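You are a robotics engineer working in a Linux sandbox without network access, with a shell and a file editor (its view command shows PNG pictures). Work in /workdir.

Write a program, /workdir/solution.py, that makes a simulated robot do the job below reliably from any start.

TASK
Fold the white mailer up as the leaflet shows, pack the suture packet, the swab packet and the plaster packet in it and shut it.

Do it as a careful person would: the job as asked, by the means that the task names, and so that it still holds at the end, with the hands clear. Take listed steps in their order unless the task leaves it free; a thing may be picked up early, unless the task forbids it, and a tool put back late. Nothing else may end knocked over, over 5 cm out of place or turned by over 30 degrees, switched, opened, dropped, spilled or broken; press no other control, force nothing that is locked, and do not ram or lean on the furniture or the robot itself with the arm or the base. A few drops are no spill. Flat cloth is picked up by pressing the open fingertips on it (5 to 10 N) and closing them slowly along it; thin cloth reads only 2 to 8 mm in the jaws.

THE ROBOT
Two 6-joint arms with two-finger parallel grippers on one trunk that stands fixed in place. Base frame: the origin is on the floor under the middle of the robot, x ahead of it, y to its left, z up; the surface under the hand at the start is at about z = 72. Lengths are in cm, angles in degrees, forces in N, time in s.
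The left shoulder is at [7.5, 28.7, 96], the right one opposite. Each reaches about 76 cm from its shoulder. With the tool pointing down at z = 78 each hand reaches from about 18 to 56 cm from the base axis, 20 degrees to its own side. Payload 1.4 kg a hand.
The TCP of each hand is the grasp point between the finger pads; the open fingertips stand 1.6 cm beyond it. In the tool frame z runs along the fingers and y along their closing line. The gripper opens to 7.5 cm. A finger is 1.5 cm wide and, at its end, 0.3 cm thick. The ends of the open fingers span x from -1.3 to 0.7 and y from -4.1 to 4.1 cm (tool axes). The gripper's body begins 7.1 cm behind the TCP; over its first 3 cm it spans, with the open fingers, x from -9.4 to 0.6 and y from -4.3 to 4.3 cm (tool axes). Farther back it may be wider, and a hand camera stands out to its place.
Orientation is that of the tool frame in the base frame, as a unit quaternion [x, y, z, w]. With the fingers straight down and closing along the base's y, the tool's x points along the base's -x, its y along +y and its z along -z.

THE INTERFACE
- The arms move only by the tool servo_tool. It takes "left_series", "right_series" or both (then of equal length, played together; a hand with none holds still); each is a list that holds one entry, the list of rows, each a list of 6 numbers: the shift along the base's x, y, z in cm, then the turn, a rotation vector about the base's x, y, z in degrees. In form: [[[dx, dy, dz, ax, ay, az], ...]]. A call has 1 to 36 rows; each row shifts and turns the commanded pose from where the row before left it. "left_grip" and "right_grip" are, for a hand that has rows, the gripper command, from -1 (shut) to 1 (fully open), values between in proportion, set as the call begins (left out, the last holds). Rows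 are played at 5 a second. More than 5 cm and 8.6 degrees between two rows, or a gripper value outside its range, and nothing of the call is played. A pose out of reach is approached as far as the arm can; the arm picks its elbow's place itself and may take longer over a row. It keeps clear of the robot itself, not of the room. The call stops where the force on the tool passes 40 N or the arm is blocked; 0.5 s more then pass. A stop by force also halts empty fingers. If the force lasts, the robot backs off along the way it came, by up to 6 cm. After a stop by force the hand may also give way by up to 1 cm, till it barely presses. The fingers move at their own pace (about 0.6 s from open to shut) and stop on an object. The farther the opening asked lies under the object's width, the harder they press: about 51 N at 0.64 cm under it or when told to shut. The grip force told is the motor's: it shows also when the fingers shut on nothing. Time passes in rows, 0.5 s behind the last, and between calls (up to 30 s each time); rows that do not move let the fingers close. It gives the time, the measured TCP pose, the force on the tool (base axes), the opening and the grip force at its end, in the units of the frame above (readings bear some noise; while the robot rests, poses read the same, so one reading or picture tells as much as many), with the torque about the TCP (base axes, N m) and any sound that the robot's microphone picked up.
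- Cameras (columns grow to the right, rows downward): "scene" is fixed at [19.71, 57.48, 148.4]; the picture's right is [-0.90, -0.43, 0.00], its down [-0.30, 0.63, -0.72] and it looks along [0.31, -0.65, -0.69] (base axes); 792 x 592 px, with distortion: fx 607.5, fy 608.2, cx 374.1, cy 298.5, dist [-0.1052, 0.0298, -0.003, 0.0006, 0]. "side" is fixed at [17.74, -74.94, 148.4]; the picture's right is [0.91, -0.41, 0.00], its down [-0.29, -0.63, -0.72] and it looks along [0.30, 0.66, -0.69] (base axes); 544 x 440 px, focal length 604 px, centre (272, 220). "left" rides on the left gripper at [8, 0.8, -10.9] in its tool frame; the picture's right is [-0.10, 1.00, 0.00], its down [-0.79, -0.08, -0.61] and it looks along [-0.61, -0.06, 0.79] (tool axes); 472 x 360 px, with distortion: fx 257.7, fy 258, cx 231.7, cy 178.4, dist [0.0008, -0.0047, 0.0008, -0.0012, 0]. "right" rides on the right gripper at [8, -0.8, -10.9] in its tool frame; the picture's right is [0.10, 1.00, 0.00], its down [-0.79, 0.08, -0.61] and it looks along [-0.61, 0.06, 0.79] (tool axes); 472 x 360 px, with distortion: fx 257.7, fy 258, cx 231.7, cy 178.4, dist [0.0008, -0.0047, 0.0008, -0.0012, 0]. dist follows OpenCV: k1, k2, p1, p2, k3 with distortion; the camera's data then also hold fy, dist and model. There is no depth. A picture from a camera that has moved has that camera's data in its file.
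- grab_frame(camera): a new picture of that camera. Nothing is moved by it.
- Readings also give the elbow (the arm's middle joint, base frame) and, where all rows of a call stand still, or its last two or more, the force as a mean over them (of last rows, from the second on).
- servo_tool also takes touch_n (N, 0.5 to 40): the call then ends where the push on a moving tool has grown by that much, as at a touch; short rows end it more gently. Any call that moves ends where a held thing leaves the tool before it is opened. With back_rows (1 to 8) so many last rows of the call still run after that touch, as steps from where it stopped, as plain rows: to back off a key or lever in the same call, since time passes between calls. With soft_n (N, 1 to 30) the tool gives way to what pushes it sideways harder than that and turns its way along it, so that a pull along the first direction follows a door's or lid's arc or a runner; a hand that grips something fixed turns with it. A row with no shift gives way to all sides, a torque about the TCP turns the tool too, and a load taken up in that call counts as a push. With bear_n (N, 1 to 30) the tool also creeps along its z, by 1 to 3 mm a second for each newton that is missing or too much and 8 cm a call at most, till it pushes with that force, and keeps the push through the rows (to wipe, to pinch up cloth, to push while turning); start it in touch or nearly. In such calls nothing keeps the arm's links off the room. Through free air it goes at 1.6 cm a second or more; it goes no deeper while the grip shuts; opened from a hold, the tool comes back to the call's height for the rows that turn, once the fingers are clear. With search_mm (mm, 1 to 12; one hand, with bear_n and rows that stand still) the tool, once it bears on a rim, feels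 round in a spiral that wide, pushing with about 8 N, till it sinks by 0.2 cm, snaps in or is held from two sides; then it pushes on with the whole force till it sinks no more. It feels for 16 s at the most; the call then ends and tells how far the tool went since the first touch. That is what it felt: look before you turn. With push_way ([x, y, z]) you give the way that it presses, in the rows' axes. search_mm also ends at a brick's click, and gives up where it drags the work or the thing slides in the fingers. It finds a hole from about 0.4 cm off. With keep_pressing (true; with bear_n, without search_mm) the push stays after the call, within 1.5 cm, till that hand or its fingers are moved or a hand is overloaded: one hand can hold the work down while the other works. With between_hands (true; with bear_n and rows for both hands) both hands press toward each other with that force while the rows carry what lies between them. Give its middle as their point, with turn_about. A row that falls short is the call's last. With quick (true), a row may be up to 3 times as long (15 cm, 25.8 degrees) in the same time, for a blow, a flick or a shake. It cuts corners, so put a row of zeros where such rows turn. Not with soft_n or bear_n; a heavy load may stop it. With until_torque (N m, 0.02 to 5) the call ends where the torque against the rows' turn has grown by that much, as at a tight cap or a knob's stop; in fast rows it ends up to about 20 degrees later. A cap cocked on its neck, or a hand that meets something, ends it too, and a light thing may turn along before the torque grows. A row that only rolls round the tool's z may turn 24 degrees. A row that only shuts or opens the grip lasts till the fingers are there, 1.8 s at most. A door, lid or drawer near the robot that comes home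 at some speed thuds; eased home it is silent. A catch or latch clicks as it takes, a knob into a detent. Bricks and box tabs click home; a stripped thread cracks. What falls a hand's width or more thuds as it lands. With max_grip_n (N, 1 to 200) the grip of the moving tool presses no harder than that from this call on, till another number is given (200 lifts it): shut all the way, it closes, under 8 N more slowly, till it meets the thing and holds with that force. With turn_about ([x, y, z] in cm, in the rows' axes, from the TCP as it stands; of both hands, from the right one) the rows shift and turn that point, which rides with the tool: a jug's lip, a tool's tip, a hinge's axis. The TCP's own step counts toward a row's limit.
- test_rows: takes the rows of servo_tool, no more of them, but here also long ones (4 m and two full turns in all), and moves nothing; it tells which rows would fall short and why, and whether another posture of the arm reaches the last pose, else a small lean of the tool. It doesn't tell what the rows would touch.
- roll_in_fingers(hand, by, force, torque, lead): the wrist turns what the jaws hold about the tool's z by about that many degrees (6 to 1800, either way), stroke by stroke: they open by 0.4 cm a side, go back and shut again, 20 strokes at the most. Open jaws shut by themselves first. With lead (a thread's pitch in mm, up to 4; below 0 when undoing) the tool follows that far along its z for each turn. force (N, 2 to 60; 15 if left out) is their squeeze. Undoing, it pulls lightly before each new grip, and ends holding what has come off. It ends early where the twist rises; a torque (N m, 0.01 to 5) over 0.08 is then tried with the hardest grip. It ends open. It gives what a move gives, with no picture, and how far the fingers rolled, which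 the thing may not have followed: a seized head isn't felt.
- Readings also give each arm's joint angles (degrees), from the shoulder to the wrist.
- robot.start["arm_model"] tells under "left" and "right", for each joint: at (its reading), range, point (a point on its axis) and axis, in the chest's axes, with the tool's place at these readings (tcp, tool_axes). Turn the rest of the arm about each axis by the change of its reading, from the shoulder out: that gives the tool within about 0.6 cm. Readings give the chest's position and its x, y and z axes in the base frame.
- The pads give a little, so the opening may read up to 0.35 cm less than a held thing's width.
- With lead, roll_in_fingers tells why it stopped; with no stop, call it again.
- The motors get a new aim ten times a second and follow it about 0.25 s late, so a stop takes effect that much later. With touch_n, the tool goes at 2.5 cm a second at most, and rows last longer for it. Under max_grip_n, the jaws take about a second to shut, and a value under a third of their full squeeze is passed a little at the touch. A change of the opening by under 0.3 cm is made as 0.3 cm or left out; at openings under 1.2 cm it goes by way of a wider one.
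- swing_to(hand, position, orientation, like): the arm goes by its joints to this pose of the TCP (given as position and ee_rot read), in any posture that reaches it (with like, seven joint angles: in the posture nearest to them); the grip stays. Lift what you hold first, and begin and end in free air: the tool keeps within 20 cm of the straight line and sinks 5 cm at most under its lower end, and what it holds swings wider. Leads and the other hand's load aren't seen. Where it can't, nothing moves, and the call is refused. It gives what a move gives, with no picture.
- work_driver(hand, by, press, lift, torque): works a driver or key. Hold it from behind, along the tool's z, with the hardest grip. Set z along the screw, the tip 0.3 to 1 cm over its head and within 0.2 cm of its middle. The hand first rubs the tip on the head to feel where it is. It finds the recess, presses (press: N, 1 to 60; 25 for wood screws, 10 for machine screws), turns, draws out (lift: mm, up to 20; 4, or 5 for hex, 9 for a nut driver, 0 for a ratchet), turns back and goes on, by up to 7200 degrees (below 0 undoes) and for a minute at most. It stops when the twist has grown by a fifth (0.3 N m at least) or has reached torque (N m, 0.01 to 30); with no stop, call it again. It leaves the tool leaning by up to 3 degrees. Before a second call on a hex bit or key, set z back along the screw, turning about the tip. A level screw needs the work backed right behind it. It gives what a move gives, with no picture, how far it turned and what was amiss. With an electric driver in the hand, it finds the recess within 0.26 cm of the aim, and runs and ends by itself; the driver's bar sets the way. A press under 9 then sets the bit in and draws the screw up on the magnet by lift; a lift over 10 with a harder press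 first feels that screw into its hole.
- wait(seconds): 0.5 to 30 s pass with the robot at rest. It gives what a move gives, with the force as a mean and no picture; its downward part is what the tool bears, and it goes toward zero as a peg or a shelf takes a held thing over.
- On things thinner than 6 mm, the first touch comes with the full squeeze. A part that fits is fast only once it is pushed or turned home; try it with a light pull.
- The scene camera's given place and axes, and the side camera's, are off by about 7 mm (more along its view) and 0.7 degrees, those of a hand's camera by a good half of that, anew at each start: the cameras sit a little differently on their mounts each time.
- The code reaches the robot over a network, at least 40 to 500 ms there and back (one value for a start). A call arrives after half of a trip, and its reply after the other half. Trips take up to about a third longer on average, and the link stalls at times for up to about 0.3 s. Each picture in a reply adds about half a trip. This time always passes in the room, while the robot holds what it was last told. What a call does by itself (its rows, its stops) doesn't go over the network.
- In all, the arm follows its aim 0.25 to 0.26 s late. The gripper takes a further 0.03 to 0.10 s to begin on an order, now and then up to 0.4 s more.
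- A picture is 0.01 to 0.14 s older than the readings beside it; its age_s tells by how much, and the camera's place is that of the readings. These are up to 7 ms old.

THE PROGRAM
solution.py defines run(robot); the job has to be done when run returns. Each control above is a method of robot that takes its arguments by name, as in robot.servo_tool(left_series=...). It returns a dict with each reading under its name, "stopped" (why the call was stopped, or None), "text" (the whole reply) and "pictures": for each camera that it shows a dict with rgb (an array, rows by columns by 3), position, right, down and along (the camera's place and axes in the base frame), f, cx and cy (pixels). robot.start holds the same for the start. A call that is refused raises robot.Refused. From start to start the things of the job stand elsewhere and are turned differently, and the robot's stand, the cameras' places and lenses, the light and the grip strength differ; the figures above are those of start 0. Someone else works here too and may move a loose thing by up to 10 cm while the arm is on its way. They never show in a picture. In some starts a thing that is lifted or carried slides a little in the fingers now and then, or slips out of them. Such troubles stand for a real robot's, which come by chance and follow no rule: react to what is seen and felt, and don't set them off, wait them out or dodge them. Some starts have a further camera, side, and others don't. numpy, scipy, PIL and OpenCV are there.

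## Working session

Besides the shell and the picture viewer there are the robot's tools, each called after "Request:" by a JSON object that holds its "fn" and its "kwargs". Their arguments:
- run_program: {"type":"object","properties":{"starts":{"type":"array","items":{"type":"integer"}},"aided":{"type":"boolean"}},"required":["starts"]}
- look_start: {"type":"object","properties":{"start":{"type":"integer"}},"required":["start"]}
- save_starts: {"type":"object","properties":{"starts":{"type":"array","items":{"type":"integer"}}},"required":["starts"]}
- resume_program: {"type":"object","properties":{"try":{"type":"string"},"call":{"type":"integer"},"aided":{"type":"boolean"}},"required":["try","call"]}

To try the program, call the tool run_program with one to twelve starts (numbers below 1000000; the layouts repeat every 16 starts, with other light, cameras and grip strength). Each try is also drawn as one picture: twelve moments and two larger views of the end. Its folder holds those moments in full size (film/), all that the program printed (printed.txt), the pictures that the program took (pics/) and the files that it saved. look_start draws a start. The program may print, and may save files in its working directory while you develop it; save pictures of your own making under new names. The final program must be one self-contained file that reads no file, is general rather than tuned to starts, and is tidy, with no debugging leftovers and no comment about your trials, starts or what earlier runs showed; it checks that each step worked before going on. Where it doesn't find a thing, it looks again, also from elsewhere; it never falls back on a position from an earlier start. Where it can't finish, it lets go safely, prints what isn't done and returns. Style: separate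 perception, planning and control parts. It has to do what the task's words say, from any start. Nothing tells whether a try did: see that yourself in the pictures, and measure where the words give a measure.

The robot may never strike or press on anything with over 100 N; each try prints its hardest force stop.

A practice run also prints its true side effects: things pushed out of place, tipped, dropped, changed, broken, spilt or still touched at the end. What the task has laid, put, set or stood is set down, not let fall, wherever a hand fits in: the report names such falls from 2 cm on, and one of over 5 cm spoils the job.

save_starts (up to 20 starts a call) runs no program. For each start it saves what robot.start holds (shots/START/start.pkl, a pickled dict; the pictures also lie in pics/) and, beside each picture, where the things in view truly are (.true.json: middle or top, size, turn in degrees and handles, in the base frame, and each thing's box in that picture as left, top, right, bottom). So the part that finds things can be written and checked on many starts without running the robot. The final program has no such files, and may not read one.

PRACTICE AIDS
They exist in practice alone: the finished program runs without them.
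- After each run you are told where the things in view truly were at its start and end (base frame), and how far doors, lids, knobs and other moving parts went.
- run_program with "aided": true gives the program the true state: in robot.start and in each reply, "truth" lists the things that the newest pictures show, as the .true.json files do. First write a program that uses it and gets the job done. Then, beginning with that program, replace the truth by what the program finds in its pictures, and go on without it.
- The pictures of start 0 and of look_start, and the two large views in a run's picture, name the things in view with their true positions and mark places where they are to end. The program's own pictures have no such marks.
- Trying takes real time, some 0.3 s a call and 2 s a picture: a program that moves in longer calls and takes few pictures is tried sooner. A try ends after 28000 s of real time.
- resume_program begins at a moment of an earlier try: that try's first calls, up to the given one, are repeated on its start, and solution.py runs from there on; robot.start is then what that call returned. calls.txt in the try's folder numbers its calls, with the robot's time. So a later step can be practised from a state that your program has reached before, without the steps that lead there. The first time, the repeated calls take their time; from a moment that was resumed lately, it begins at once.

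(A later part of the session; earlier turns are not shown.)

```bash
cd /workdir && cat src/60_moves.py
```

```text
# ======================================================================================
# Control: the moves of the hands on the mailer and the packets
# ======================================================================================

SIDE_WALL_U = -1.5      # where the fingers work on a side wall, clear of the standing lid
LID_V = -1.5            # ... and on the lid
ROLLING = 3.2           # the opening of fingers that roll a side wall over
DOUBLE_WALL = 0.94      # the thickness of a rolled side wall


class Moves:
    def __init__(self, robot):
        self.crew = Crew(robot)
        self.mailer, self.pins = None, {}

    def place(self, side):
        return Place(self.mailer, side)

    def pinch_fold(self, pinch, now):
        """Rolls up a flap that is folded by `now`, without pulling on the rest of the blank."""
        crew, side, root = self.crew, pinch.side, pinch.root(now)
        hand, dip = crew.hands[side], 4 if now < 5 else -1

        def pressing(share, opening, force=24, pace=STEADY, dip=0):
            return pinch.waypoint(self.mailer, root, share, opening, force, pace, dip)

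        first = pressing(0, OPEN, 0, SLOW, dip)
        crew.swing(raised(first, 8), openings={side: OPEN})
        crew.approach(raised(first, 1.5))
        crew.follow(first, replace(first, push=24 * DOWN))
        root[:2] = self.place(side).local(hand.point(first.at))[:2]
        crew.follow(pressing(0, OPEN - 0.6, pace=0.1, dip=dip), openings={side: 0},
                    max_grip_n=pinch.bite if now < 5 else 9, rest=3)
        if now < 20:
            crew.follow(pressing(0.5, hand.opening - 0.3), pressing(1, hand.opening - 0.8, 16))
        else:
            for share in (0.17, 0.33, 0.5, 0.67, 0.83, 1, 1, 1, 1, 1):
                narrower = max(hand.opening - 0.9, 0)
                crew.follow(pressing(share, max(hand.opening - 0.5, 0), 24 - 8 * share), openings={side: narrower}, max_grip_n=12)
        for share, force in ((0.9, 5), (0.7, 2), (0.4, 0)):
            wider = min(hand.opening + 2, OPEN)
            crew.follow(pressing(share, wider, force, 2), openings={side: wider}, max_grip_n=200)
            root += 0.3 * pinch.inward
        crew.follow(raised(pressing(0.2, OPEN, 0), 1.5), raised(pressing(0.1, OPEN, 0, 2), 9), openings={side: OPEN})
        self.stand_by(side)

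    def stand_by(self, *sides):
        mailer = facing_robot(self.mailer, 8)
        self.crew.swing(*(standby(Place(mailer, side)) for side in sides), openings=dict.fromkeys(sides, OPEN))

    def pin(self, side, point, turn, force=20, opening=0):
        """Holds the mailer down with the fingertips."""
        crew, at = self.crew, self.place(side)
        goal = at(point, turn, SLOW, at=lowest(turn))
        crew.swing(raised(goal, 12), openings={side: opening})
        crew.approach(replace(raised(goal, 1.5), pace=STEADY))
        crew.follow(goal, replace(goal, push=force * DOWN))
        self.pins[side] = point, turn, goal.at, force

    def unpin(self, side):
        _, turn, corner, _ = self.pins.pop(side)
        at = self.place(side)
        goal = at(at.local(self.crew.hands[side].point(corner)), turn, SLOW, at=corner)
        self.crew.follow(goal, raised(goal, 1.5), replace(raised(goal, 12), pace=FAST))
        self.stand_by(side)

    @contextmanager
    def holding(self, side, let_go):
        """While one hand holds, the other works. After trouble, that one backs off before the first lets go."""
        try:
            yield
        except Trouble:
            self.back_off(-side)
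            raise
        finally:
            let_go(side)

    def pinned(self, side, *how):
        self.pin(side, *how)
        return self.holding(side, self.unpin)

    def push_along(self, there, back):
        side = there[0].side
        self.crew.swing(there[0], openings={side: 0})
        self.crew.follow(*there, rest=4)
        self.crew.follow(*back)
        self.stand_by(side)

    def drag(self, side, shift):
        """Presses the fingertips on the middle of the flat blank and draws it along the table."""
        turn = posture(145)
        self.pin(side, MIDDLE, rotation([0, 0, -side * self.mailer.yaw]) @ turn, 10, OPEN)
        first = Waypoint(side, self.crew.hands[side].point(lowest(turn)), self.crew.hands[side].pose()[1],
                         9 * DOWN + 3 * unit(shift), lowest(turn), 0.8)
        last = replace(first, point=first.point + shift)
        self.mailer = self.mailer.moved_to(*self.mailer.pose + 0.8 * shift)
        self.crew.follow(first, last, replace(last, push=3 * DOWN))
        self.unpin(side)

    def look_from(self, *poses):
        """The views of the hands' cameras from these poses."""
        views = []
        for goal in poses:
            self.crew.swing(goal, openings={goal.side: OPEN})
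            views.append(self.crew.look(goal.side))
        return views

    def come_over_ears(self, side):
        at = self.place(side)
        self.crew.swing(at((-4, 19, 16), posture(180, 10, -30)), at((-2, 14, 11), EDGES_DOWN), openings={side: OPEN})

    def press_ears(self, side, force=19):
        """Presses the edges of the open fingers on both ears. Gives a move that draws the walls to some folds by them."""
        crew, at, hand = self.crew, self.place(side), self.crew.hands[side]
        first, opening = on_ears(at, (90, 90), 0)
        crew.approach(replace(raised(first, 1.2), pace=STEADY), openings={side: opening}, max_grip_n=200)
        crew.follow(first, replace(first, push=0.7 * force * DOWN))
        higher = np.clip(hand.point(EDGE)[2] - first.point[2], -0.5, 0.5)

        def draw(walls, share=1.0):
            goal, width = on_ears(at, walls, share)
            crew.follow(replace(raised(goal, higher), push=force * DOWN), openings={side: width}, max_grip_n=15)

        return draw

    def lift_off_ears(self, side):
        at, hand = self.place(side), self.crew.hands[side]
        goal = at(at.local(hand.point(EDGE)), EDGES_DOWN, SLOW, at=EDGE)
        self.crew.follow(goal, replace(raised(goal, max(TABLE_Z + 9 - goal.point[2], 0)), pace=0.7))

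    def let_go_of_ears(self, side):
        at = self.place(side)
        self.lift_off_ears(side)
        self.crew.follow(at((-2, 14, 11), EDGES_DOWN, 2))
        self.crew.swing(at((-4, 19, 16), posture(180, 10, -30)))
        self.stand_by(side)

    def lift_side_wall(self, side):
        """Takes the inner wall by its faces and lifts it, which raises the outer wall."""
        crew, at = self.crew, self.place(side)
        outer, top, inner = (part(side, name) for name in ("outer wall", "wall top", "inner wall"))
        now, bent = self.mailer.folds[outer], self.mailer.bend(side)

        def at_wall(rise, bend, lever, gap=0.0, opening=0.0, pace=STEADY):
            turn = posture(180, 28, max(rise + bend, 35) - 90)
            point = at.behind(inner, (SIDE_WALL_U, 16.3 + lever), gap, {outer: rise, top: 0, inner: bend})
            return at(np.maximum(point, [-np.inf, -np.inf, 0.7]), turn, pace, at=fingertip(turn, -1, opening))

        bend = max(bent, 35 - now)
        first = at_wall(now, bent, 8.5, 1.5, 3.2)
        crew.swing(raised(first, 6), openings={side: 3.2})
        crew.approach(raised(first, 1.5))
        crew.follow(first, at_wall(now, bent, 5.2, 1.2, 3.2), at_wall(now, bend, 4.5, 0, 3.2), at_wall(now, bend, 2.5, 0, 3.2))
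        crew.follow(at_wall(now + 12, bend, 2.5, opening=0.3), openings={side: 0}, max_grip_n=12, rest=3)
        if crew.hands[side].opening < 0.1:
            raise Trouble("the inner wall is not between the fingers")
        most = np.clip(105 - bent, 50, 72)
        crew.follow(*(at_wall(rise, min(np.interp(rise, (15, most), (bend, max(bent, 20))), 112 - rise), 2.5, opening=0.3)
                      for rise in steps(min(now + 20, most), most, 10)))
        crew.follow(at_wall(40, max(bent, 15), 3.5, 0.5, 4), openings={side: 4}, max_grip_n=200)
        crew.follow(at_wall(40, max(bent, 15), 9, 1.5, 4, 2))
        self.stand_by(side)

    def astride(self, side, v, z, force=0, pace=0.7):
        """Waypoint of fingers on both sides of a side wall."""
        return self.place(side)((SIDE_WALL_U, v, z), posture(180, 28), pace, force * DOWN)

    def on_outer_wall(self, side, v, z, lean, inward=0, down=0, pace=0.5):
        """Waypoint of the lower one of two leaning fingers; the upper one reaches over the wall's top."""
        turn = posture(180, 28, -lean)
        return self.place(side)((SIDE_WALL_U, v, z), turn, pace, (0, -inward, -down), fingertip(turn, -1, ROLLING))

    def roll_side_wall(self, side):
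        """Pushes the outer wall upright and begins to roll the inner wall over the ears."""
        crew, at, outer = self.crew, self.place(side), part(side, "outer wall")
        now, leaning = self.mailer.folds[outer], posture(180, 28, -58)
        name, v, finger = (outer, 14.5, -1) if self.mailer.bend(side) > 80 else (part(side, "inner wall"), 18.5, 1)
        up = [at(at.behind(name, (SIDE_WALL_U, v), 0.1, {outer: rise}), leaning, at=fingertip(leaning, finger, ROLLING))
              for rise in steps(now, max(now, 80), 15)]
        outside = replace(up[0], point=up[0].point + at.axes @ [0, 2.5, 0.5], pace=2)
        crew.swing(backed(outside, 5), openings={side: ROLLING})
        crew.approach(outside)
        crew.follow(*up, self.on_outer_wall(side, 9.4, 5.2, 58, 2), rest=2, max_grip_n=200)

    def press_ridge(self, side):
        """The upper finger presses right on the wall's narrow top, so that its crease gives and not only the inner wall's."""
        crew, on_ridge = self.crew, self.on_outer_wall(side, 9.6, 3.6, 58, 0, 12)
        crew.follow(self.on_outer_wall(side, 9.6, 4.5, 58, 0, 6), on_ridge)
        _, v, z = self.place(side).local(crew.hands[side].point(on_ridge.at))
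        crew.follow(self.on_outer_wall(side, v, z - 0.4, 58, 1.5, 29), rest=2)
        crew.follow(self.on_outer_wall(side, 9.5, 3.4, 55, 0, 6, 2), self.on_outer_wall(side, 9.6, 3, 25, 0, 2, STEADY))

    def stroke_side_wall(self, side, squeeze):
        """Squeezes the two layers of a side wall together and slides down them, which draws the tabs into their slots."""
        crew = self.crew
        crew.follow(self.astride(side, 8.7, 1.6), openings={side: 2})
        crew.follow(self.astride(side, 9, 1.6), openings={side: 1.5})
        crew.squeeze(side, DOUBLE_WALL, squeeze)
        crew.follow(self.astride(side, 9, 1.3, 2 * squeeze), rest=3)
        crew.follow(self.astride(side, 9, crew.hands[side].point()[2] - TABLE_Z, 5))

    def seat_side_wall(self, side):
        """Works on a rolled side wall till its tabs click home. Tells whether both did."""
        crew, home = self.crew, self.crew.clicks + 2
        for attempt in range(3):
            if attempt:
                crew.follow(self.astride(side, 8.4, 2.2), openings={side: ROLLING})
                crew.follow(self.on_outer_wall(side, 9.6, 3.4, 25, 1, pace=STEADY), self.on_outer_wall(side, 9.4, 5, 58, 2, pace=STEADY))
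            self.press_ridge(side)
            crew.follow(self.astride(side, 8.2, 1.6))
            for squeeze in (11, 14):
                if crew.clicks < home:
                    self.stroke_side_wall(side, squeeze)
            if crew.clicks >= home:
                break
        for opening, v in ((3.5, 8.7), (5.5, 8.5), (OPEN, 8.5)):
            crew.follow(self.astride(side, v, 2.8), openings={side: opening})
        crew.follow(self.astride(side, 8.5, 7), self.astride(side, 9, 11), self.astride(side, 14, 14, pace=FAST))
        return crew.clicks >= home

    def slide(self, way, arrived):
        """Takes the standing front wall between the fingers and slides the mailer along by it."""
        crew, first, last = self.crew, way[0], way[-1]
        crew.swing(raised(first, 8), openings={first.side: 5})
        crew.approach(replace(backed(first, 4), pace=2), first)
        if not 0.1 < crew.grip(first.side, 0, 25) < 1:
            raise Trouble("the front wall is not between the fingers")
        self.mailer = arrived
        crew.follow(*(raised(goal, 0.2) for goal in way), last)
        crew.grip(first.side, 5, rest=2)
        crew.follow(backed(last, 4), replace(raised(last, 8), pace=FAST))

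    def check_hold(self, side, packet):
        if abs(self.crew.hands[side].opening - packet.width) > 0.8:
            raise Trouble(f"the {packet.name} is not in the fingers")

    def take_packet(self, packet, grasp):
        crew = self.crew
        crew.approach(replace(backed(grasp, 3), pace=2))
        crew.follow(grasp)
        crew.grip(grasp.side, 0, 10)
        self.check_hold(grasp.side, packet)
        crew.follow(raised(grasp, 4))
        self.check_hold(grasp.side, packet)

    def set_down(self, packet, goal):
        crew = self.crew
        crew.approach(replace(raised(goal, 4), pace=2))
        self.check_hold(goal.side, packet)
        crew.follow(goal)
        crew.grip(goal.side, OPEN, 10, rest=2)
        crew.follow(raised(goal, 3), replace(backed(goal, 9), pace=2))

    def rake(self, side, packet):
        """Draws a packet that is too far off toward the hand's shoulder."""
        x, y, _ = [packet.x, packet.y, 0] - self.crew.hands[side].arm.points[0]
        at, turn = Place(Mailer(packet.x, packet.y, np.degrees(np.arctan2(y, x))), side), posture(180, 44)
        far = max(at.local(corner)[0] for corner in packet.corners())
        behind, near = at((far + 2, 0, 0.8), turn), at((far - 9, 0, 0.8), turn)
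        self.crew.swing(backed(raised(behind, 4), 8), raised(behind, 4), openings={side: 3})
        self.crew.follow(behind, near, raised(near, 8))
        x, y, _ = at((-9, 0, 0), turn).point
        return replace(packet, x=x, y=y)

    def put_in(self, side, packet, pitch):
        """Lays the packet that a hand holds into the box, at its level."""
        crew, at, turn = self.crew, self.place(side), posture(90, max(pitch, -5), 17)
        above = at((-1, 0.5, 11), turn, 2, at=PADS)
        crew.swing(at((-3, 27, 11), turn, at=PADS))
        self.check_hold(side, packet)
        crew.approach(above)
        self.check_hold(side, packet)
        crew.follow(at((1.5 - 0.2 * packet.level, 0.5, 1.9 + packet.level), turn, at=PADS))
        crew.grip(side, packet.width + 0.8, 10, rest=2)
        crew.follow(replace(above, pace=STEADY))

    def look_inside(self, side):
        crew, at, turn = self.crew, self.place(side), posture(90, 13, 15)
        crew.follow(at((-1.5, 0.5, 12), turn, 2, at=PADS), openings={side: 5.5}, max_grip_n=200)
        view = crew.look(side)
        crew.follow(at((-3, 16, 14), turn, FAST, at=PADS))
        return view

    def on_tuck_flap(self, side, fold, lid=None, gap=0.0, v=2, push=(0, 0, 0), pace=STEADY):
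        """Waypoint of fingers that hold the tuck flap from above, if it and the lid were folded so."""
        at, folds = self.place(side), self.mailer.folds
        lid = folds[LID] if lid is None else lid
        point = at.behind(TUCK, (23.3 + gap, v), -CARD / 2, {TUCK: fold, LID: lid})
        return at(point, posture(90, 15, folds[BACK] + lid + fold - 90), pace, push)

    def hold_lid(self, side):
        """Comes to the tuck flap from the side, edge on, and grips it."""
        crew, now = self.crew, self.mailer.folds[TUCK]
        crew.swing(self.place(side)((0, 19, 22), posture(90, 15)), self.on_tuck_flap(side, now, gap=2, v=15), openings={side: 5})
        crew.approach(self.on_tuck_flap(side, now, gap=2, v=11.5))
        crew.follow(self.on_tuck_flap(side, now, gap=2, v=4, pace=1.5), self.on_tuck_flap(side, now))
        if crew.grip(side, 0, 40) < 0.1:
            raise Trouble("the tuck flap is not between the fingers")
        crew.follow(self.on_tuck_flap(side, now, push=8 * DOWN))

    def let_go_of_lid(self, side, fold, lid=None):
        crew = self.crew
        crew.follow(self.on_tuck_flap(side, fold, lid))
        crew.grip(side, 4.5, rest=2)
        crew.follow(self.on_tuck_flap(side, fold, lid, 2.5, 3), self.on_tuck_flap(side, fold, lid, 2.5, 16, pace=2))
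        crew.swing(self.place(side)((-2, 19, 21), posture(90, 15)))
        self.stand_by(side)

    def bend_tuck_flap(self, side):
        """With the tuck flap in the fingers: folds it, then eases the lid's stiff crease by leaning the lid forward."""
        now, lid = self.mailer.folds["tuck flap"], self.mailer.folds["lid"]
        self.crew.follow(*(self.on_tuck_flap(side, fold, np.interp(fold, (40, 120), (lid, -28)), push=np.interp(fold, (30, 60), (8, 2)) * DOWN)
                           for fold in [*steps(now, 120, 10), 90, 65]))
        self.crew.follow(*(self.on_tuck_flap(side, 58 - 0.6 * fold, max(fold, lid), push=(-onward, 0, -4))
                           for fold, onward in ((0, 0), (10, 3), (20, 3), (30, 2), (38, 1))))
        self.let_go_of_lid(side, 56, max(16, lid))

    def pin_side_wall(self, side, force=16):
        """Holds the box down with one fingertip on top of a side wall; the other one finds the wall's outer face."""
        crew, at, turn = self.crew, self.place(side), posture(180, 28, -50)
        goal = at((1, 8.7, HEIGHT + CARD), turn, SLOW, at=fingertip(turn, 1, 1.2))
        crew.swing(replace(goal, point=goal.point + at.axes @ [0, 6, 5]), openings={side: 1.2})
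        crew.approach(replace(goal, point=goal.point + at.axes @ [0, 1.2, 0.5], pace=STEADY))
        crew.follow(goal, replace(goal, push=(at.axes @ [0, -1, -force])))

    def let_go_of_side_wall(self, side):
        at, hand = self.place(side), self.crew.hands[side]
        goal = Waypoint(side, hand.point(), hand.pose()[1], np.zeros(3), TIP, SLOW)
        self.crew.follow(goal, *(replace(goal, point=goal.point + at.axes @ shift, pace=pace)
                                 for shift, pace in (([0, 0.8, 0.1], SLOW), ([0, 2.5, 0.6], STEADY), ([0, 7, 5], FAST))),
                         openings={side: 2})
        self.stand_by(side)

    def on_lid(self, side, lid, lean, opening, gap=0.0, force=3):
        """Waypoint of the rear finger on the lid, if that leant by `lid` from the upright."""
        at, turn = self.place(side), posture(90, 15, lean)
        point = at.behind("lid", (17.5, LID_V), gap, {"lid": lid + 90 - self.mailer.folds["back wall"]})
        return at(point, turn, 0.6, force * DOWN, fingertip(turn, -1, opening))

    def lower_lid(self, side, radius=9.55):
        """One finger keeps the tuck flap bent just enough to pass the front wall while the other brings the lid down."""
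        crew, at, hand = self.crew, self.place(side), self.crew.hands[side]
        back = self.mailer.folds["back wall"] - 90
        now, bent = back + self.mailer.folds["lid"], self.mailer.folds["tuck flap"]
        hinge = at.behind("lid", (11.72, LID_V), -CARD / 2, {})

        def polar(which):
            u, _, z = at.local(hand.point(fingertip(hand.pose()[1], which, hand.opening) * [1, side, 1])) - hinge
            return np.hypot(u, z), np.degrees(np.arctan2(-u, z))

        turn, widest = posture(90, 15), 5.8
        over = [at(at.behind("tuck flap", (26.4, LID_V), 0, {"tuck flap": fold, "lid": now - back + 0.15 * (fold - bent)}),
                   turn, 0.6, rotation([0, -30, 0]) @ [0, 0, -2], fingertip(turn, 1, widest)) for fold in steps(bent, 108, 12)]
        first = replace(over[0], push=np.zeros(3))
        crew.swing(replace(first, point=first.point + at.axes @ [0, 12, 2.5]), openings={side: widest})
        crew.approach(replace(raised(first, 2), pace=2))
        crew.follow(first, *over[1:])
        inward, onward = 2.3, 1.5
        for angles in ((52, 60, 68, 75, 81, 85, 85), (75, 70, 70, 81, 85, 85)):
            for angle in angles:
                turn, about_hinge = posture(90, 15, np.clip(angle - 66, 0, 14)), rotation([0, -angle, 0])
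                opening = max(hand.opening - 0.4, 4.4)
                crew.follow(at(hinge + about_hinge @ [0, 0, radius], turn, 0.7, about_hinge @ [-onward, 0, -inward],
                               fingertip(turn, 1, opening)), openings={side: opening})
                distance, reached = polar(1)
                inward = np.clip(inward + 1.2 * (distance - radius) - 0.15, -1, 4.5)
                onward = np.clip(onward + 0.3 * (angle - reached), 0, 7)
            if polar(-1)[1] > 61:
                break
            radius, inward, onward = radius - 0.5, inward + 0.5, 1.5
        else:
            raise Trouble("the lid does not come down")
        crew.follow(self.on_lid(side, 71, 14, 5.4, force=6), openings={side: 5.4})
        crew.follow(self.on_lid(side, 74, 3, 6, force=6), self.on_lid(side, 78, 0, 7, force=6), openings={side: 7})

    def press_lid_home(self, side):
        shut = self.on_lid(side, 90, 0, 7)
        self.crew.follow(shut, replace(shut, push=12 * DOWN), rest=3)
        self.crew.follow(shut, self.on_lid(side, 90, 0, 7, 2, 0), replace(self.on_lid(side, 90, 0, 7, 10, 0), pace=2))
        self.stand_by(side)

    def back_off(self, *sides):
        """Lets go of whatever these hands hold or press, and takes them up and out of the way."""
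        for side in sides:
            hand = self.crew.hands[side]
            hand.forget_plan()
            here = Waypoint(side, hand.point(), hand.pose()[1], np.zeros(3), TIP, STEADY)
            clear = backed(here, 4)
            clear = replace(raised(clear, max(TABLE_Z + 14 - clear.point[2], 0)), pace=2)
            opening = min(hand.opening + 2.5, OPEN)
            for goal in (here, backed(here, 4), clear) if here.point[2] < TABLE_Z + 16 else ():
                with suppress(Trouble):
                    self.crew.follow(goal, openings={side: opening}, max_grip_n=200)
        for side in sorted(sides, key=lambda side: -side * self.crew.hands[side].point()[1]):
            with suppress(Trouble):
                self.stand_by(side)
```

```bash
cd /workdir && cat src/70_job.py; cat dev/hooks.py dev/e8.py; cat tmp/ed1.py
```

```text
# ======================================================================================
# The job
# ======================================================================================

SIDE_PIN = (0, 18, CARD), posture(90, 38), 22, OPEN     # on a side wall that still lies flat
FLOOR_PIN = (-1, 3.6, CARD), posture(90, 30, 8), 15


class Job(Moves):
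    def __init__(self, robot):
        super().__init__(robot)
        self.station = None     # the pose (x, y, yaw) in which the mailer is worked on
        self.bare = None        # the cells of the table's map on which a packet may be put
        self.packets = {packet.name: packet for packet in PACKETS}      # those outside the box
        self.doubts = dict.fromkeys(SIDES, 3)       # goes that a side wall gets while its tabs aren't heard to click
        self.stirred = {}       # creases that were worked on since the last survey, and their likely folds

    def fold(self, name):
        return self.mailer.folds[name]

    def do(self):
        self.achieve("finding the blank", lambda: self.station is not None, self.get_bearings)
        for side in SIDES:
            self.work("creasing an inner wall", lambda: self.mailer.bend(side) > 15, self.crease_inner_wall, side, tries=5)
        self.work("raising the front wall", lambda: self.fold(FRONT) > 72, self.raise_front_wall)
        self.work("raising the back wall", lambda: self.fold(BACK) > 70, self.raise_back_wall, tries=5)
        self.station[0] = max(self.station[0], LEAST_X)
        for side in SIDES:
            self.work("folding the ears in", lambda: not self.open_ears(side), self.fold_ears, side)
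        for side in (RIGHT, LEFT):
            self.work("locking a side wall", lambda: self.is_seated(side), self.lock_side_wall, side, tries=6)
        for name in list(self.packets):
            self.work(f"packing the {name}", lambda: name not in self.packets, self.pack, name, tries=6)
        self.work("shutting the lid", self.is_shut, self.shut)

    def achieve(self, what, done, step, *arguments, tries=4):
        """Repeats a step till its result is seen."""
        for _ in range(tries):
            if done():
                return
            try:
                step(*arguments)
            except Trouble as trouble:
                print(f"{what}: {trouble}")
                self.recover()
        if not done():
            raise GiveUp(what)

    def work(self, what, done, step, *arguments, tries=4):
        """The same for a step that needs the mailer at the work place."""
        def in_place():
            self.achieve("laying the mailer straight", self.is_in_place, self.put_in_place, tries=12)
            step(*arguments)

        self.achieve(what, done, in_place, tries=tries)

    def recover(self):
        if self.station is not None:
            self.back_off(*SIDES)
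            try:
                self.survey(*SIDES)
            except Trouble as trouble:
                raise GiveUp("finding the mailer again") from trouble

    # ---- Looking

    def get_bearings(self):
        """Finds the blank, calibrates the arms and cameras on it, and chooses the work place."""
        crew = self.crew
        crew.swing(*map(parked, SIDES), openings=dict.fromkeys(SIDES, OPEN))
        blank = self.search_blank()
        views = [self.look_from(*calibration_looks(blank, side), parked(side)) for side in SIDES]
        self.mailer = calibrate_arms([crew.hands[side].arm for side in SIDES], views, blank)
        if self.mailer is None:
            raise Trouble("the hands' cameras disagree about the blank")
        for name in crew.fixed_cameras:
            view = crew.look(name)
            aim_roughly(view, self.mailer, 3.2)
            if fit_edges([view], self.mailer, (8, 5, 3, 3), camera=(1, 1)).support.sum() > 100:
                crew.fixed_poses[name] = view.position, view.axes
        views = self.look_over_table()
        self.bare = bare_table(views, self.mailer) | cells_under([packet.corners() for packet in self.known_packets()], 3)
        edge = max(table_edge(view, self.mailer) for view in views)
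        self.bare &= MAP_X > edge + 1
        self.station = np.array([np.clip(edge + HALF_DEPTH + 1, 36, 43), 0, 0])
        self.stand_by(*SIDES)
        self.survey(*SIDES)

    def search_blank(self):
        fits = [find_blank(self.crew.look(name)) for name in self.crew.fixed_cameras]
        if max(fit.support.sum() for fit in fits) < 120:
            fits += [find_blank(view) for side in SIDES for view in self.look_from(*table_looks(side))]
        best = max(fits, key=lambda fit: fit.support.sum())
        if best.support.sum() < 60:
            raise Trouble("the blank is not in sight")
        return best.mailer

    def look_over_table(self):
        """Notes where the packets are that can be seen from afar; gives the hands' views."""
        views = [view for side in SIDES for view in self.look_from(*table_looks(side))]
        fixed = [self.crew.look(name) for name in self.crew.fixed_poses]
        for name, packet in self.packets.items():
            found, _ = min((find_packet(view, packet) for view in views + fixed), key=lambda match: match[1])
            self.packets[name] = found or replace(packet, x=np.nan)
        return views

    def survey(self, *sides):
        """Measures the mailer's place and folds with the cameras of these hands, which stand by."""
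        views = [self.crew.look(side) for side in sides]
        fit = track_mailer(views, self.mailer, self.stirred)
        if fit.share < 0.62 and len(sides) > 1:
            views += self.look_from(*(second_look(facing_robot(self.mailer), side) for side in sides))
            self.stand_by(*sides)
            fit = track_mailer(views, self.mailer, self.stirred)
        if fit.share < 0.5:
            raise Trouble("the mailer is not seen clearly")
        self.mailer, self.stirred = fit.mailer, {}

    # ---- The packets

    def known_packets(self):
        return [packet for packet in self.packets.values() if not np.isnan(packet.x)]

    def reach_for(self, name):
        """Brings a hand over a packet, till its camera shows the packet where it was expected. Gives the grasp."""
        for _ in range(6):
            if np.isnan(self.packets[name].x):
                self.look_over_table()
            packet = self.packets[name]
            if np.isnan(packet.x):
                raise Trouble(f"the {name} is not in sight")
            side = LEFT if packet.y > 0 else RIGHT
            arm = self.crew.hands[side].arm
            grasp = packet_grasp(arm, side, packet)
            if grasp is None:
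                self.packets[name] = self.rake(side, packet)
                continue
            found, misfit = find_packet(*self.look_from(backed(grasp[0], 9)), packet)
            self.packets[name] = found or replace(packet, x=np.nan)
            if found and np.hypot(found.x - packet.x, found.y - packet.y) < (1.5 if misfit < 0.3 else 0.7):
                if abs(wrapped(found.yaw - packet.yaw, 180)) < 12:
                    return moved_along(grasp[0], packet, found), grasp[1]
        raise Trouble(f"the {name} can't be reached")

    @contextmanager
    def carrying(self, name):
        """Holds a packet; if the way fails with the packet still in the fingers, it is put back."""
        grasp, pitch = self.reach_for(name)
        packet = self.packets[name]
        try:
            self.take_packet(packet, grasp)
            yield grasp, pitch
        except Trouble:
            if abs(self.crew.hands[grasp.side].opening - packet.width) < 0.8:
                self.crew.swing(raised(grasp, 9))
                self.set_down(packet, grasp)
            raise

    def move_aside(self, name, needed):
        with self.carrying(name) as (grasp, pitch):
            side, packet = grasp.side, self.packets[name]
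            others = [other for other in self.known_packets() if other.name != name]
            spot = packet_spot(self.crew.hands[side].arm, side, packet, pitch, needed, others, self.bare)
            self.set_down(packet, laid_down(side, spot, pitch))
            self.packets[name] = spot
        self.crew.swing(parked(side))

    def pack(self, name):
        side, level = LEFT, CARD + PACKET_HEIGHT * (len(PACKETS) - len(self.packets))
        try:
            with self.carrying(name) as (grasp, pitch):
                side = grasp.side
                self.crew.follow(replace(raised(grasp, 9), pace=2))
                self.put_in(side, replace(self.packets[name], level=level), pitch)
        except Trouble as trouble:
            print(f"packing the {name}: {trouble}")
            self.recover()
        if shows_inside(self.look_inside(side), self.mailer, replace(self.packets[name], level=level)):
            del self.packets[name]
        self.stand_by(*SIDES)
        self.survey(*SIDES)

    # ---- The work place

    def is_in_place(self):
        """The side walls are locked in a narrower range of places than the rest of the work needs."""
        x, y, yaw = self.mailer.pose - self.station
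        slack = 1.7 if all(map(self.is_seated, SIDES)) else 1
        return self.fold(FRONT) > 55 and -1 < x < 1.6 * slack and abs(y) < 2.5 * slack and abs(wrapped(yaw)) < 5.5 * slack

    def put_in_place(self):
        """One step toward the work place: the way is cleared, the front wall raised, and the mailer slid by that."""
        needed = needed_room(self.mailer, self.station)
        in_the_way = [name for name in self.packets if self.is_in_the_way(name, needed)]
        for name in in_the_way:
            self.achieve(f"moving the {name} aside", lambda: not self.is_in_the_way(name, needed), self.move_aside, name, needed)
        if not in_the_way:
            arms = {side: hand.arm for side, hand in self.crew.hands.items()}
            if self.fold(FRONT) > 55:
                way, arrived = slide_by_front_wall(arms, self.mailer, self.station)
                self.make_room_for(way[0].side)
                self.slide(way, arrived)
            elif pinch := front_wall_pinch(arms, self.mailer):
                self.make_room_for(pinch.side)
                self.stirred[FRONT] = 23 if self.fold(FRONT) < 15 else 80
                self.pinch_fold(pinch, self.fold(FRONT))
            else:
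                side = LEFT if self.mailer.y > 0 else RIGHT
                self.make_room_for(side)
                self.drag(side, np.r_[[self.station[0] - 4, 8 * side] - facing_robot(self.mailer).pose[:2], 0])
        self.stand_by(*SIDES)
        self.survey(*SIDES)

    def make_room_for(self, side):
        self.crew.swing(parked(-side))

    def is_in_the_way(self, name, needed):
        packet = self.packets[name]
        return np.isnan(packet.x) or lies_in(packet, needed)

    # ---- Folding

    def crease_inner_wall(self, side):
        """While the wall lies flat: bends it up a little, so that a finger gets under it later."""
        self.stirred[part(side, "inner wall")] = 22
        self.pinch_fold(Pinch(side, (0, 16.3), 180, 1, 6.2, pitch=(5, 10), most_inset=0.6, bite=12), self.mailer.bend(side))
        self.survey(side)

    def push(self, side, way, name, likely):
        self.stirred[name] = likely
        self.push_along(*way(self.place(side)))
        self.survey(side)

    def raise_front_wall(self):
        with self.pinned(RIGHT, *SIDE_PIN):
            self.push(LEFT, front_wall_way, FRONT, 80)

    def raise_back_wall(self):
        with self.pinned(RIGHT, *SIDE_PIN):
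            if self.fold(BACK) < 8:
                self.stirred[BACK] = 15
                self.pinch_fold(Pinch(LEFT, (HALF_DEPTH, 10.8), 90, 1, 6.0, tilt=42), self.fold(BACK))
                self.survey(LEFT)
            if self.fold(BACK) >= 8:
                self.push(LEFT, back_wall_way, BACK, 78)
        self.survey(*SIDES)

    def open_ears(self, side):
        return [name for name in ("front ear", "back ear") if self.fold(part(side, name)) < 66]

    def fold_ears(self, side):
        with self.pinned(-side, *(FLOOR_PIN if self.mailer.is_locked(-side) else SIDE_PIN)):
            for name in self.open_ears(side):
                self.push(side, front_ear_way if name == "front ear" else back_ear_way, part(side, name), 78)
        self.survey(*SIDES)

    def draw_walls_square(self, side):
        """Draws the front and back walls up by a side's ears. Lifts the fingers again if they have slipped too far."""
        draw, aims = self.press_ears(side), np.full(2, 90.0)
        ears = [part(side, "front ear"), part(side, "back ear")]
        for share in (0.33, 0.67):
            draw(aims, share)
        for _ in range(4):
            draw(aims)
            self.stirred.update({FRONT: 87, BACK: 87, **dict.fromkeys(ears, 82)})
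            self.survey(-side)
            short = 89 - np.array([self.fold(FRONT), self.fold(BACK)])
            if np.abs(short).max() < 2.2:
                return True
            if short.max() > 10 or self.crew.hands[side].opening < 2.2:
                break
            aims += np.clip(short, -4, 7)
        self.lift_off_ears(side)
        self.stirred.update(dict.fromkeys([FRONT, BACK, *ears], 76))
        self.survey(-side)
        return False

    @contextmanager
    def walls_square(self, side):
        self.come_over_ears(side)
        with self.holding(side, self.let_go_of_ears):
            if not any(self.draw_walls_square(side) for _ in range(3)):
                raise Trouble("the walls don't come square")
            yield

    def raise_side_wall(self, side):
        with self.pinned(-side, *FLOOR_PIN):
            self.stirred.update({part(side, "outer wall"): 32, part(side, "inner wall"): self.fold(part(side, "inner wall"))})
            self.lift_side_wall(side)
        self.survey(*SIDES)

    def is_seated(self, side):
        return self.mailer.is_locked(side) and self.doubts[side] <= 0

    def lock_side_wall(self, side):
        outer, top, inner = (part(side, name) for name in ("outer wall", "wall top", "inner wall"))
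        for other in SIDES:
            if self.fold(part(other, "outer wall")) < 20:
                self.work("folding the ears in", lambda: not self.open_ears(other), self.fold_ears, other)
        self.work("raising a side wall", lambda: self.fold(outer) > 18, self.raise_side_wall, side)
        with self.pinned(-side, *FLOOR_PIN) if self.mailer.is_locked(-side) else self.walls_square(-side):
            self.stirred.update({outer: 90, top: 90, inner: 90})
            self.roll_side_wall(side)
            self.mailer = self.mailer.with_folds({outer: 51, top: 42, inner: 66})   # unless it locks
            self.doubts[side] -= 3 if self.seat_side_wall(side) else 1
            self.stand_by(side)
        self.stirred.update({FRONT: 84, BACK: 84})
        self.survey(*SIDES)

    # ---- Shutting

    def is_shut(self):
        return self.fold(BACK) + self.fold(LID) > 174 and self.fold(TUCK) > 75

    def fold_wing(self, side):
        self.hold_lid(-side)
        self.stirred.update({LID: self.fold(LID), part(side, "lid wing"): 94})
        with self.holding(-side, lambda holder: self.let_go_of_lid(holder, self.fold(TUCK))):
            self.push_along(*wing_way(self.place(side)))
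        self.survey(*SIDES)

    def fold_tuck_flap(self):
        self.pin_side_wall(RIGHT)
        with self.holding(RIGHT, self.let_go_of_side_wall):
            self.hold_lid(LEFT)
            self.stirred.update({LID: 15, TUCK: 54})
            self.bend_tuck_flap(LEFT)
        self.survey(*SIDES)

    def shut(self):
        for side in SIDES:
            self.work("folding a wing in", lambda: self.fold(part(side, "lid wing")) > 86, self.fold_wing, side)
        self.work("folding the tuck flap", lambda: self.fold(TUCK) > 40, self.fold_tuck_flap)
        self.pin_side_wall(RIGHT)
        self.stirred.update({LID: 91, TUCK: 90})
        with self.holding(RIGHT, self.let_go_of_side_wall):
            self.lower_lid(LEFT)
        self.press_lid_home(LEFT)
        self.survey(*SIDES)


def run(robot):
    job = Job(robot)
    try:
        job.do()
        print("The mailer is folded, packed and shut.")
    except GiveUp as step:
        print(f"Not done: {step}, and what comes after it.")
    with suppress(Trouble):
        job.crew.swing(*map(parked, SIDES), openings=dict.fromkeys(SIDES, OPEN))

# ---------------------------------------------------------------- development hooks
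import sys,os,inspect,copy; sys.path.insert(0,'/workdir/dev')
import ck
np.set_printoptions(precision=1,suppress=True,linewidth=200)
def short(n): return n.replace('white mailer ','').replace('right ','R').replace('left ','L').replace(' wall','').replace('wall ','').replace('front ear','fe').replace('back ear','be').replace('lid wing','wing').replace(' flap','').replace('outer','out').replace('inner','in')
_rtj=Hand.command_for
def _spy_rtj(self,q,at=TIP,push=np.zeros(3)): self.at=at; return _rtj(self,q,at,push)
Hand.command_for=_spy_rtj
_look=Crew.look
def _spy_look(self,camera):
    v=_look(self,camera); s=self.robot
    if isinstance(s,Spy):
        w=copy.copy(v); w.rgb=cv2.imencode('.png',np.ascontiguousarray(v.rgb))[1]; w.grey=w.blocked=None; w.hidden=np.packbits(v.hidden>0)
        ck.dump((s.n,camera,w,s.true_mailer() if s.truth else None,s.job.mailer,{k:t for k,t in s.truth.items() if 'packet' in k},dict(s.job.stirred),inspect.stack(0)[2 if '<' in inspect.stack(0)[1].function else 1].function,s.ages()),s.views,globals())
    return v
Crew.look=_spy_look
class Spy:
    def __init__(s,robot):
        s.robot=robot; s.Refused=robot.Refused; s.start=robot.start; s.n=0; s.log=open('log.txt','w'); s.views=open('views.pkl','wb'); s.truth={}; s.shown={}; s.job=None
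        s.skip_to=None; s.stop_at='#'; s.resumed=robot.start.get('t',1)>0; s.note(s.start)
        if s.resumed:
            run,n,s.skip_to,s.stop_at=open('/workdir/dev/resume.txt').read().split(); s.n=int(n)
            s.old,s.truth,s.start,s.extra=ck.load(open(f'/workdir/runs/{run}/ck_{n}.pkl','rb'),globals(),s)
    def mark(s,label='',extra=None):
        ck.dump((s.job,s.truth,dict(s.start,pictures={}),extra),open(f'ck_{s.n}.pkl','wb'),globals(),s); s.say(s.n,'MARK',label)
    def note(s,r):
        for t in r.get('truth') or []: s.truth[t['name']]=dict(t,n=s.n)
    def ages(s): return {n:s.n-s.truth.get('white mailer '+n,{'n':-999})['n'] for n in CREASES}
    def true_mailer(s):
        m=s.truth['white mailer']; f=dict(s.job.mailer.folds) if s.job.mailer else dict.fromkeys(CREASES,0.)
        f.update({n:s.truth['white mailer '+n]['now'] for n in CREASES if 'white mailer '+n in s.truth})
        M=Mailer(*m['centre'][:2],wrapped(m['yaw']+90),f)
        if getattr(s.job,'frame',None) is not None: a,b=s.job.frame; M=M.moved_to(*(b.origin+about_z(b.yaw-a.yaw)@(M.origin-a.origin))[:2],wrapped(M.yaw+b.yaw-a.yaw))
        return M
    def say(s,*a): print(*a,file=s.log,flush=True)
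    def __getattr__(s,name):
        def call(**a):
            s.n+=1; r=getattr(s.robot,name)(**a); s.note(r); who=[f.function for f in inspect.stack(0)[1:7] if f.function not in('play','take','<listcomp>','run','_spy_look')][:2]; txt=''
            if 'white mailer' in s.truth:
                m=s.true_mailer(); ch={n:v for n,v in m.folds.items() if abs(v-s.shown.get(n,0))>2}; s.shown.update(ch); tilt=s.truth['white mailer']['tilt']
                txt=f"box {m.x:.1f} {m.y:.1f} {m.yaw:.0f}{' T%d'%tilt if tilt>1 else ''} | "+' '.join(f'{short(n)}={v:.0f}' for n,v in ch.items())
            else: m=s.job.mailer
            for side,h in s.job.crew.hands.items():
                if h.name+'_series' in a and m is not None:
                    h.read(r); P=Place(m,side)
                    at=getattr(h,'at',TIP); at=at if abs(at[1])<.01 else np.array([at[0],np.sign(at[1])*h.opening/2,at[2]])
                    txt+=f" | {h.name[0]} {P.local(h.point(at))} F{np.round(P.axes.T@-h.force).astype(int)} op{h.opening:.1f}"+(f" g{h.squeeze:.0f}" if h.squeeze>1 and h.opening>.05 else '')
            s.say(f"{s.n} t{r.get('t',0):.0f} {'<'.join(who)}",txt,*[f'{k}:{v}' for k,v in r.items() if not k.startswith(('left_','right_','chest','left joints','right joints','stopped in')) and k not in('text','t','truth','pictures','taken') and v]); return r
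        return call
def dev_job(robot):
    spy=Spy(robot); job=spy.job=Job(spy)
    if spy.resumed:
        crew=job.crew; job.__dict__.update(spy.old.__dict__); crew.__dict__.update(job.crew.__dict__); job.crew=crew
    return spy,job

_achieve=Job.achieve
def _spy_achieve(self,what,done,step,*a,tries=4):
    spy=self.crew.robot
    if spy.skip_to and spy.skip_to not in what: return
    spy.skip_to=None
    if spy.stop_at in what: raise GiveUp('dev stop')
    def logged(*a):
        if 'straight' not in what or True: spy.mark(what)
        try: step(*a)
        except Trouble as e: spy.say(spy.n,'TROUBLE',e); raise
    _achieve(self,what,done,logged,*a,tries=tries)
Job.achieve=_spy_achieve
_bear=Job.get_bearings
def _spy_bear(self):
    _bear(self); spy=self.crew.robot
    if spy.truth:
        t=spy.true_mailer(); self.frame=t,self.mailer
        spy.say(spy.n,'BEARINGS off',self.mailer.pose-t.pose,'station',self.station,list(self.crew.fixed_poses),*[f"{k[:3]} {np.hypot(p.x-spy.truth[k]['centre'][0],p.y-spy.truth[k]['centre'][1]):.1f}" for k,p in self.packets.items() if k in spy.truth])
    for h in self.crew.hands.values(): spy.say('cal',h.arm.errors)
Job.get_bearings=_spy_bear
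def run(robot):
    spy,job=dev_job(robot)
    try: job.do(); print('DONE')
    except GiveUp as e: print('GAVE UP',e)
    spy.mark('end')
    with suppress(Trouble): job.crew.swing(*map(parked,SIDES),openings=dict.fromkeys(SIDES,OPEN))
    job.crew.look('scene')
import time
_track=track_mailer
def track_mailer(views,before,stirred):
    t=time.process_time(); fit=_track(views,before,stirred); track_mailer.last=f'{len(views)}v {time.process_time()-t:.1f}s {fit.share:.2f}/{fit.expected.sum():.0f}'; return fit
_survey=Job.survey
OVERRIDE=True
def _checked_survey(self,*sides):
    spy=self.crew.robot; lost=None
    try: _survey(self,*sides)
    except Trouble as e: lost=e
    if not spy.truth or getattr(spy.job,'frame',None) is None:
        spy.say(spy.n,'SEEN',track_mailer.last,self.mailer.pose,*[f'{short(n)}={v:.0f}' for n,v in self.mailer.folds.items() if abs(v)>3],'LOST' if lost else '')
        if lost: raise lost
        return
    T,M,ages=spy.true_mailer(),self.mailer,spy.ages(); d=(M.origin-T.origin)@about_z(T.yaw); dy=wrapped(M.yaw-T.yaw)
    far=SIDE_NAME[-sides[0]] if len(sides)==1 else '#'
    err={n:whole_fold(M,n)-whole_fold(T,n) for n in FLAPS if ages[n]<len(sides) and not n.startswith(far)}
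    wrong=[n for n,e in err.items() if abs(e)>15]; off=np.linalg.norm(d)>.9 or abs(dy)>3.5
    spy.say(spy.n,'SEEN',track_mailer.last,f'd {d[0]:.2f} {d[1]:.2f} {dy:.1f}',*[f'{short(n)}{whole_fold(T,n):.0f}{e:+.0f}' for n,e in err.items() if abs(e)>3.5],'WRONG' if wrong or off else '','LOST' if lost else '')
    if OVERRIDE and (wrong or off or lost):
        self.mailer=replace(T,folds={n:T.folds[n] if ages[n]<len(sides) else M.folds[n] for n in CREASES}); self.stirred={}
    elif lost: raise lost
Job.survey=_checked_survey
_take=Crew.take
def _timed_take(self,reply):
    if reply.get('t',0)>1900 and not getattr(self,'late',0): self.late=1; raise GiveUp('dev time limit')
    return _take(self,reply)
Crew.take=_timed_take
import re
def sub(f,a,b,n=1):
    s=open(f).read(); assert s.count(a)>=1,(f,a); assert n==0 or s.count(a)==n,(f,a,s.count(a)); open(f,'w').write(s.replace(a,b))
def between(f,a,b,new):
    s=open(f).read(); i=s.index(a); j=s.index(b,i) if b else len(s); open(f,'w').write(s[:i]+new+s[j:])
```

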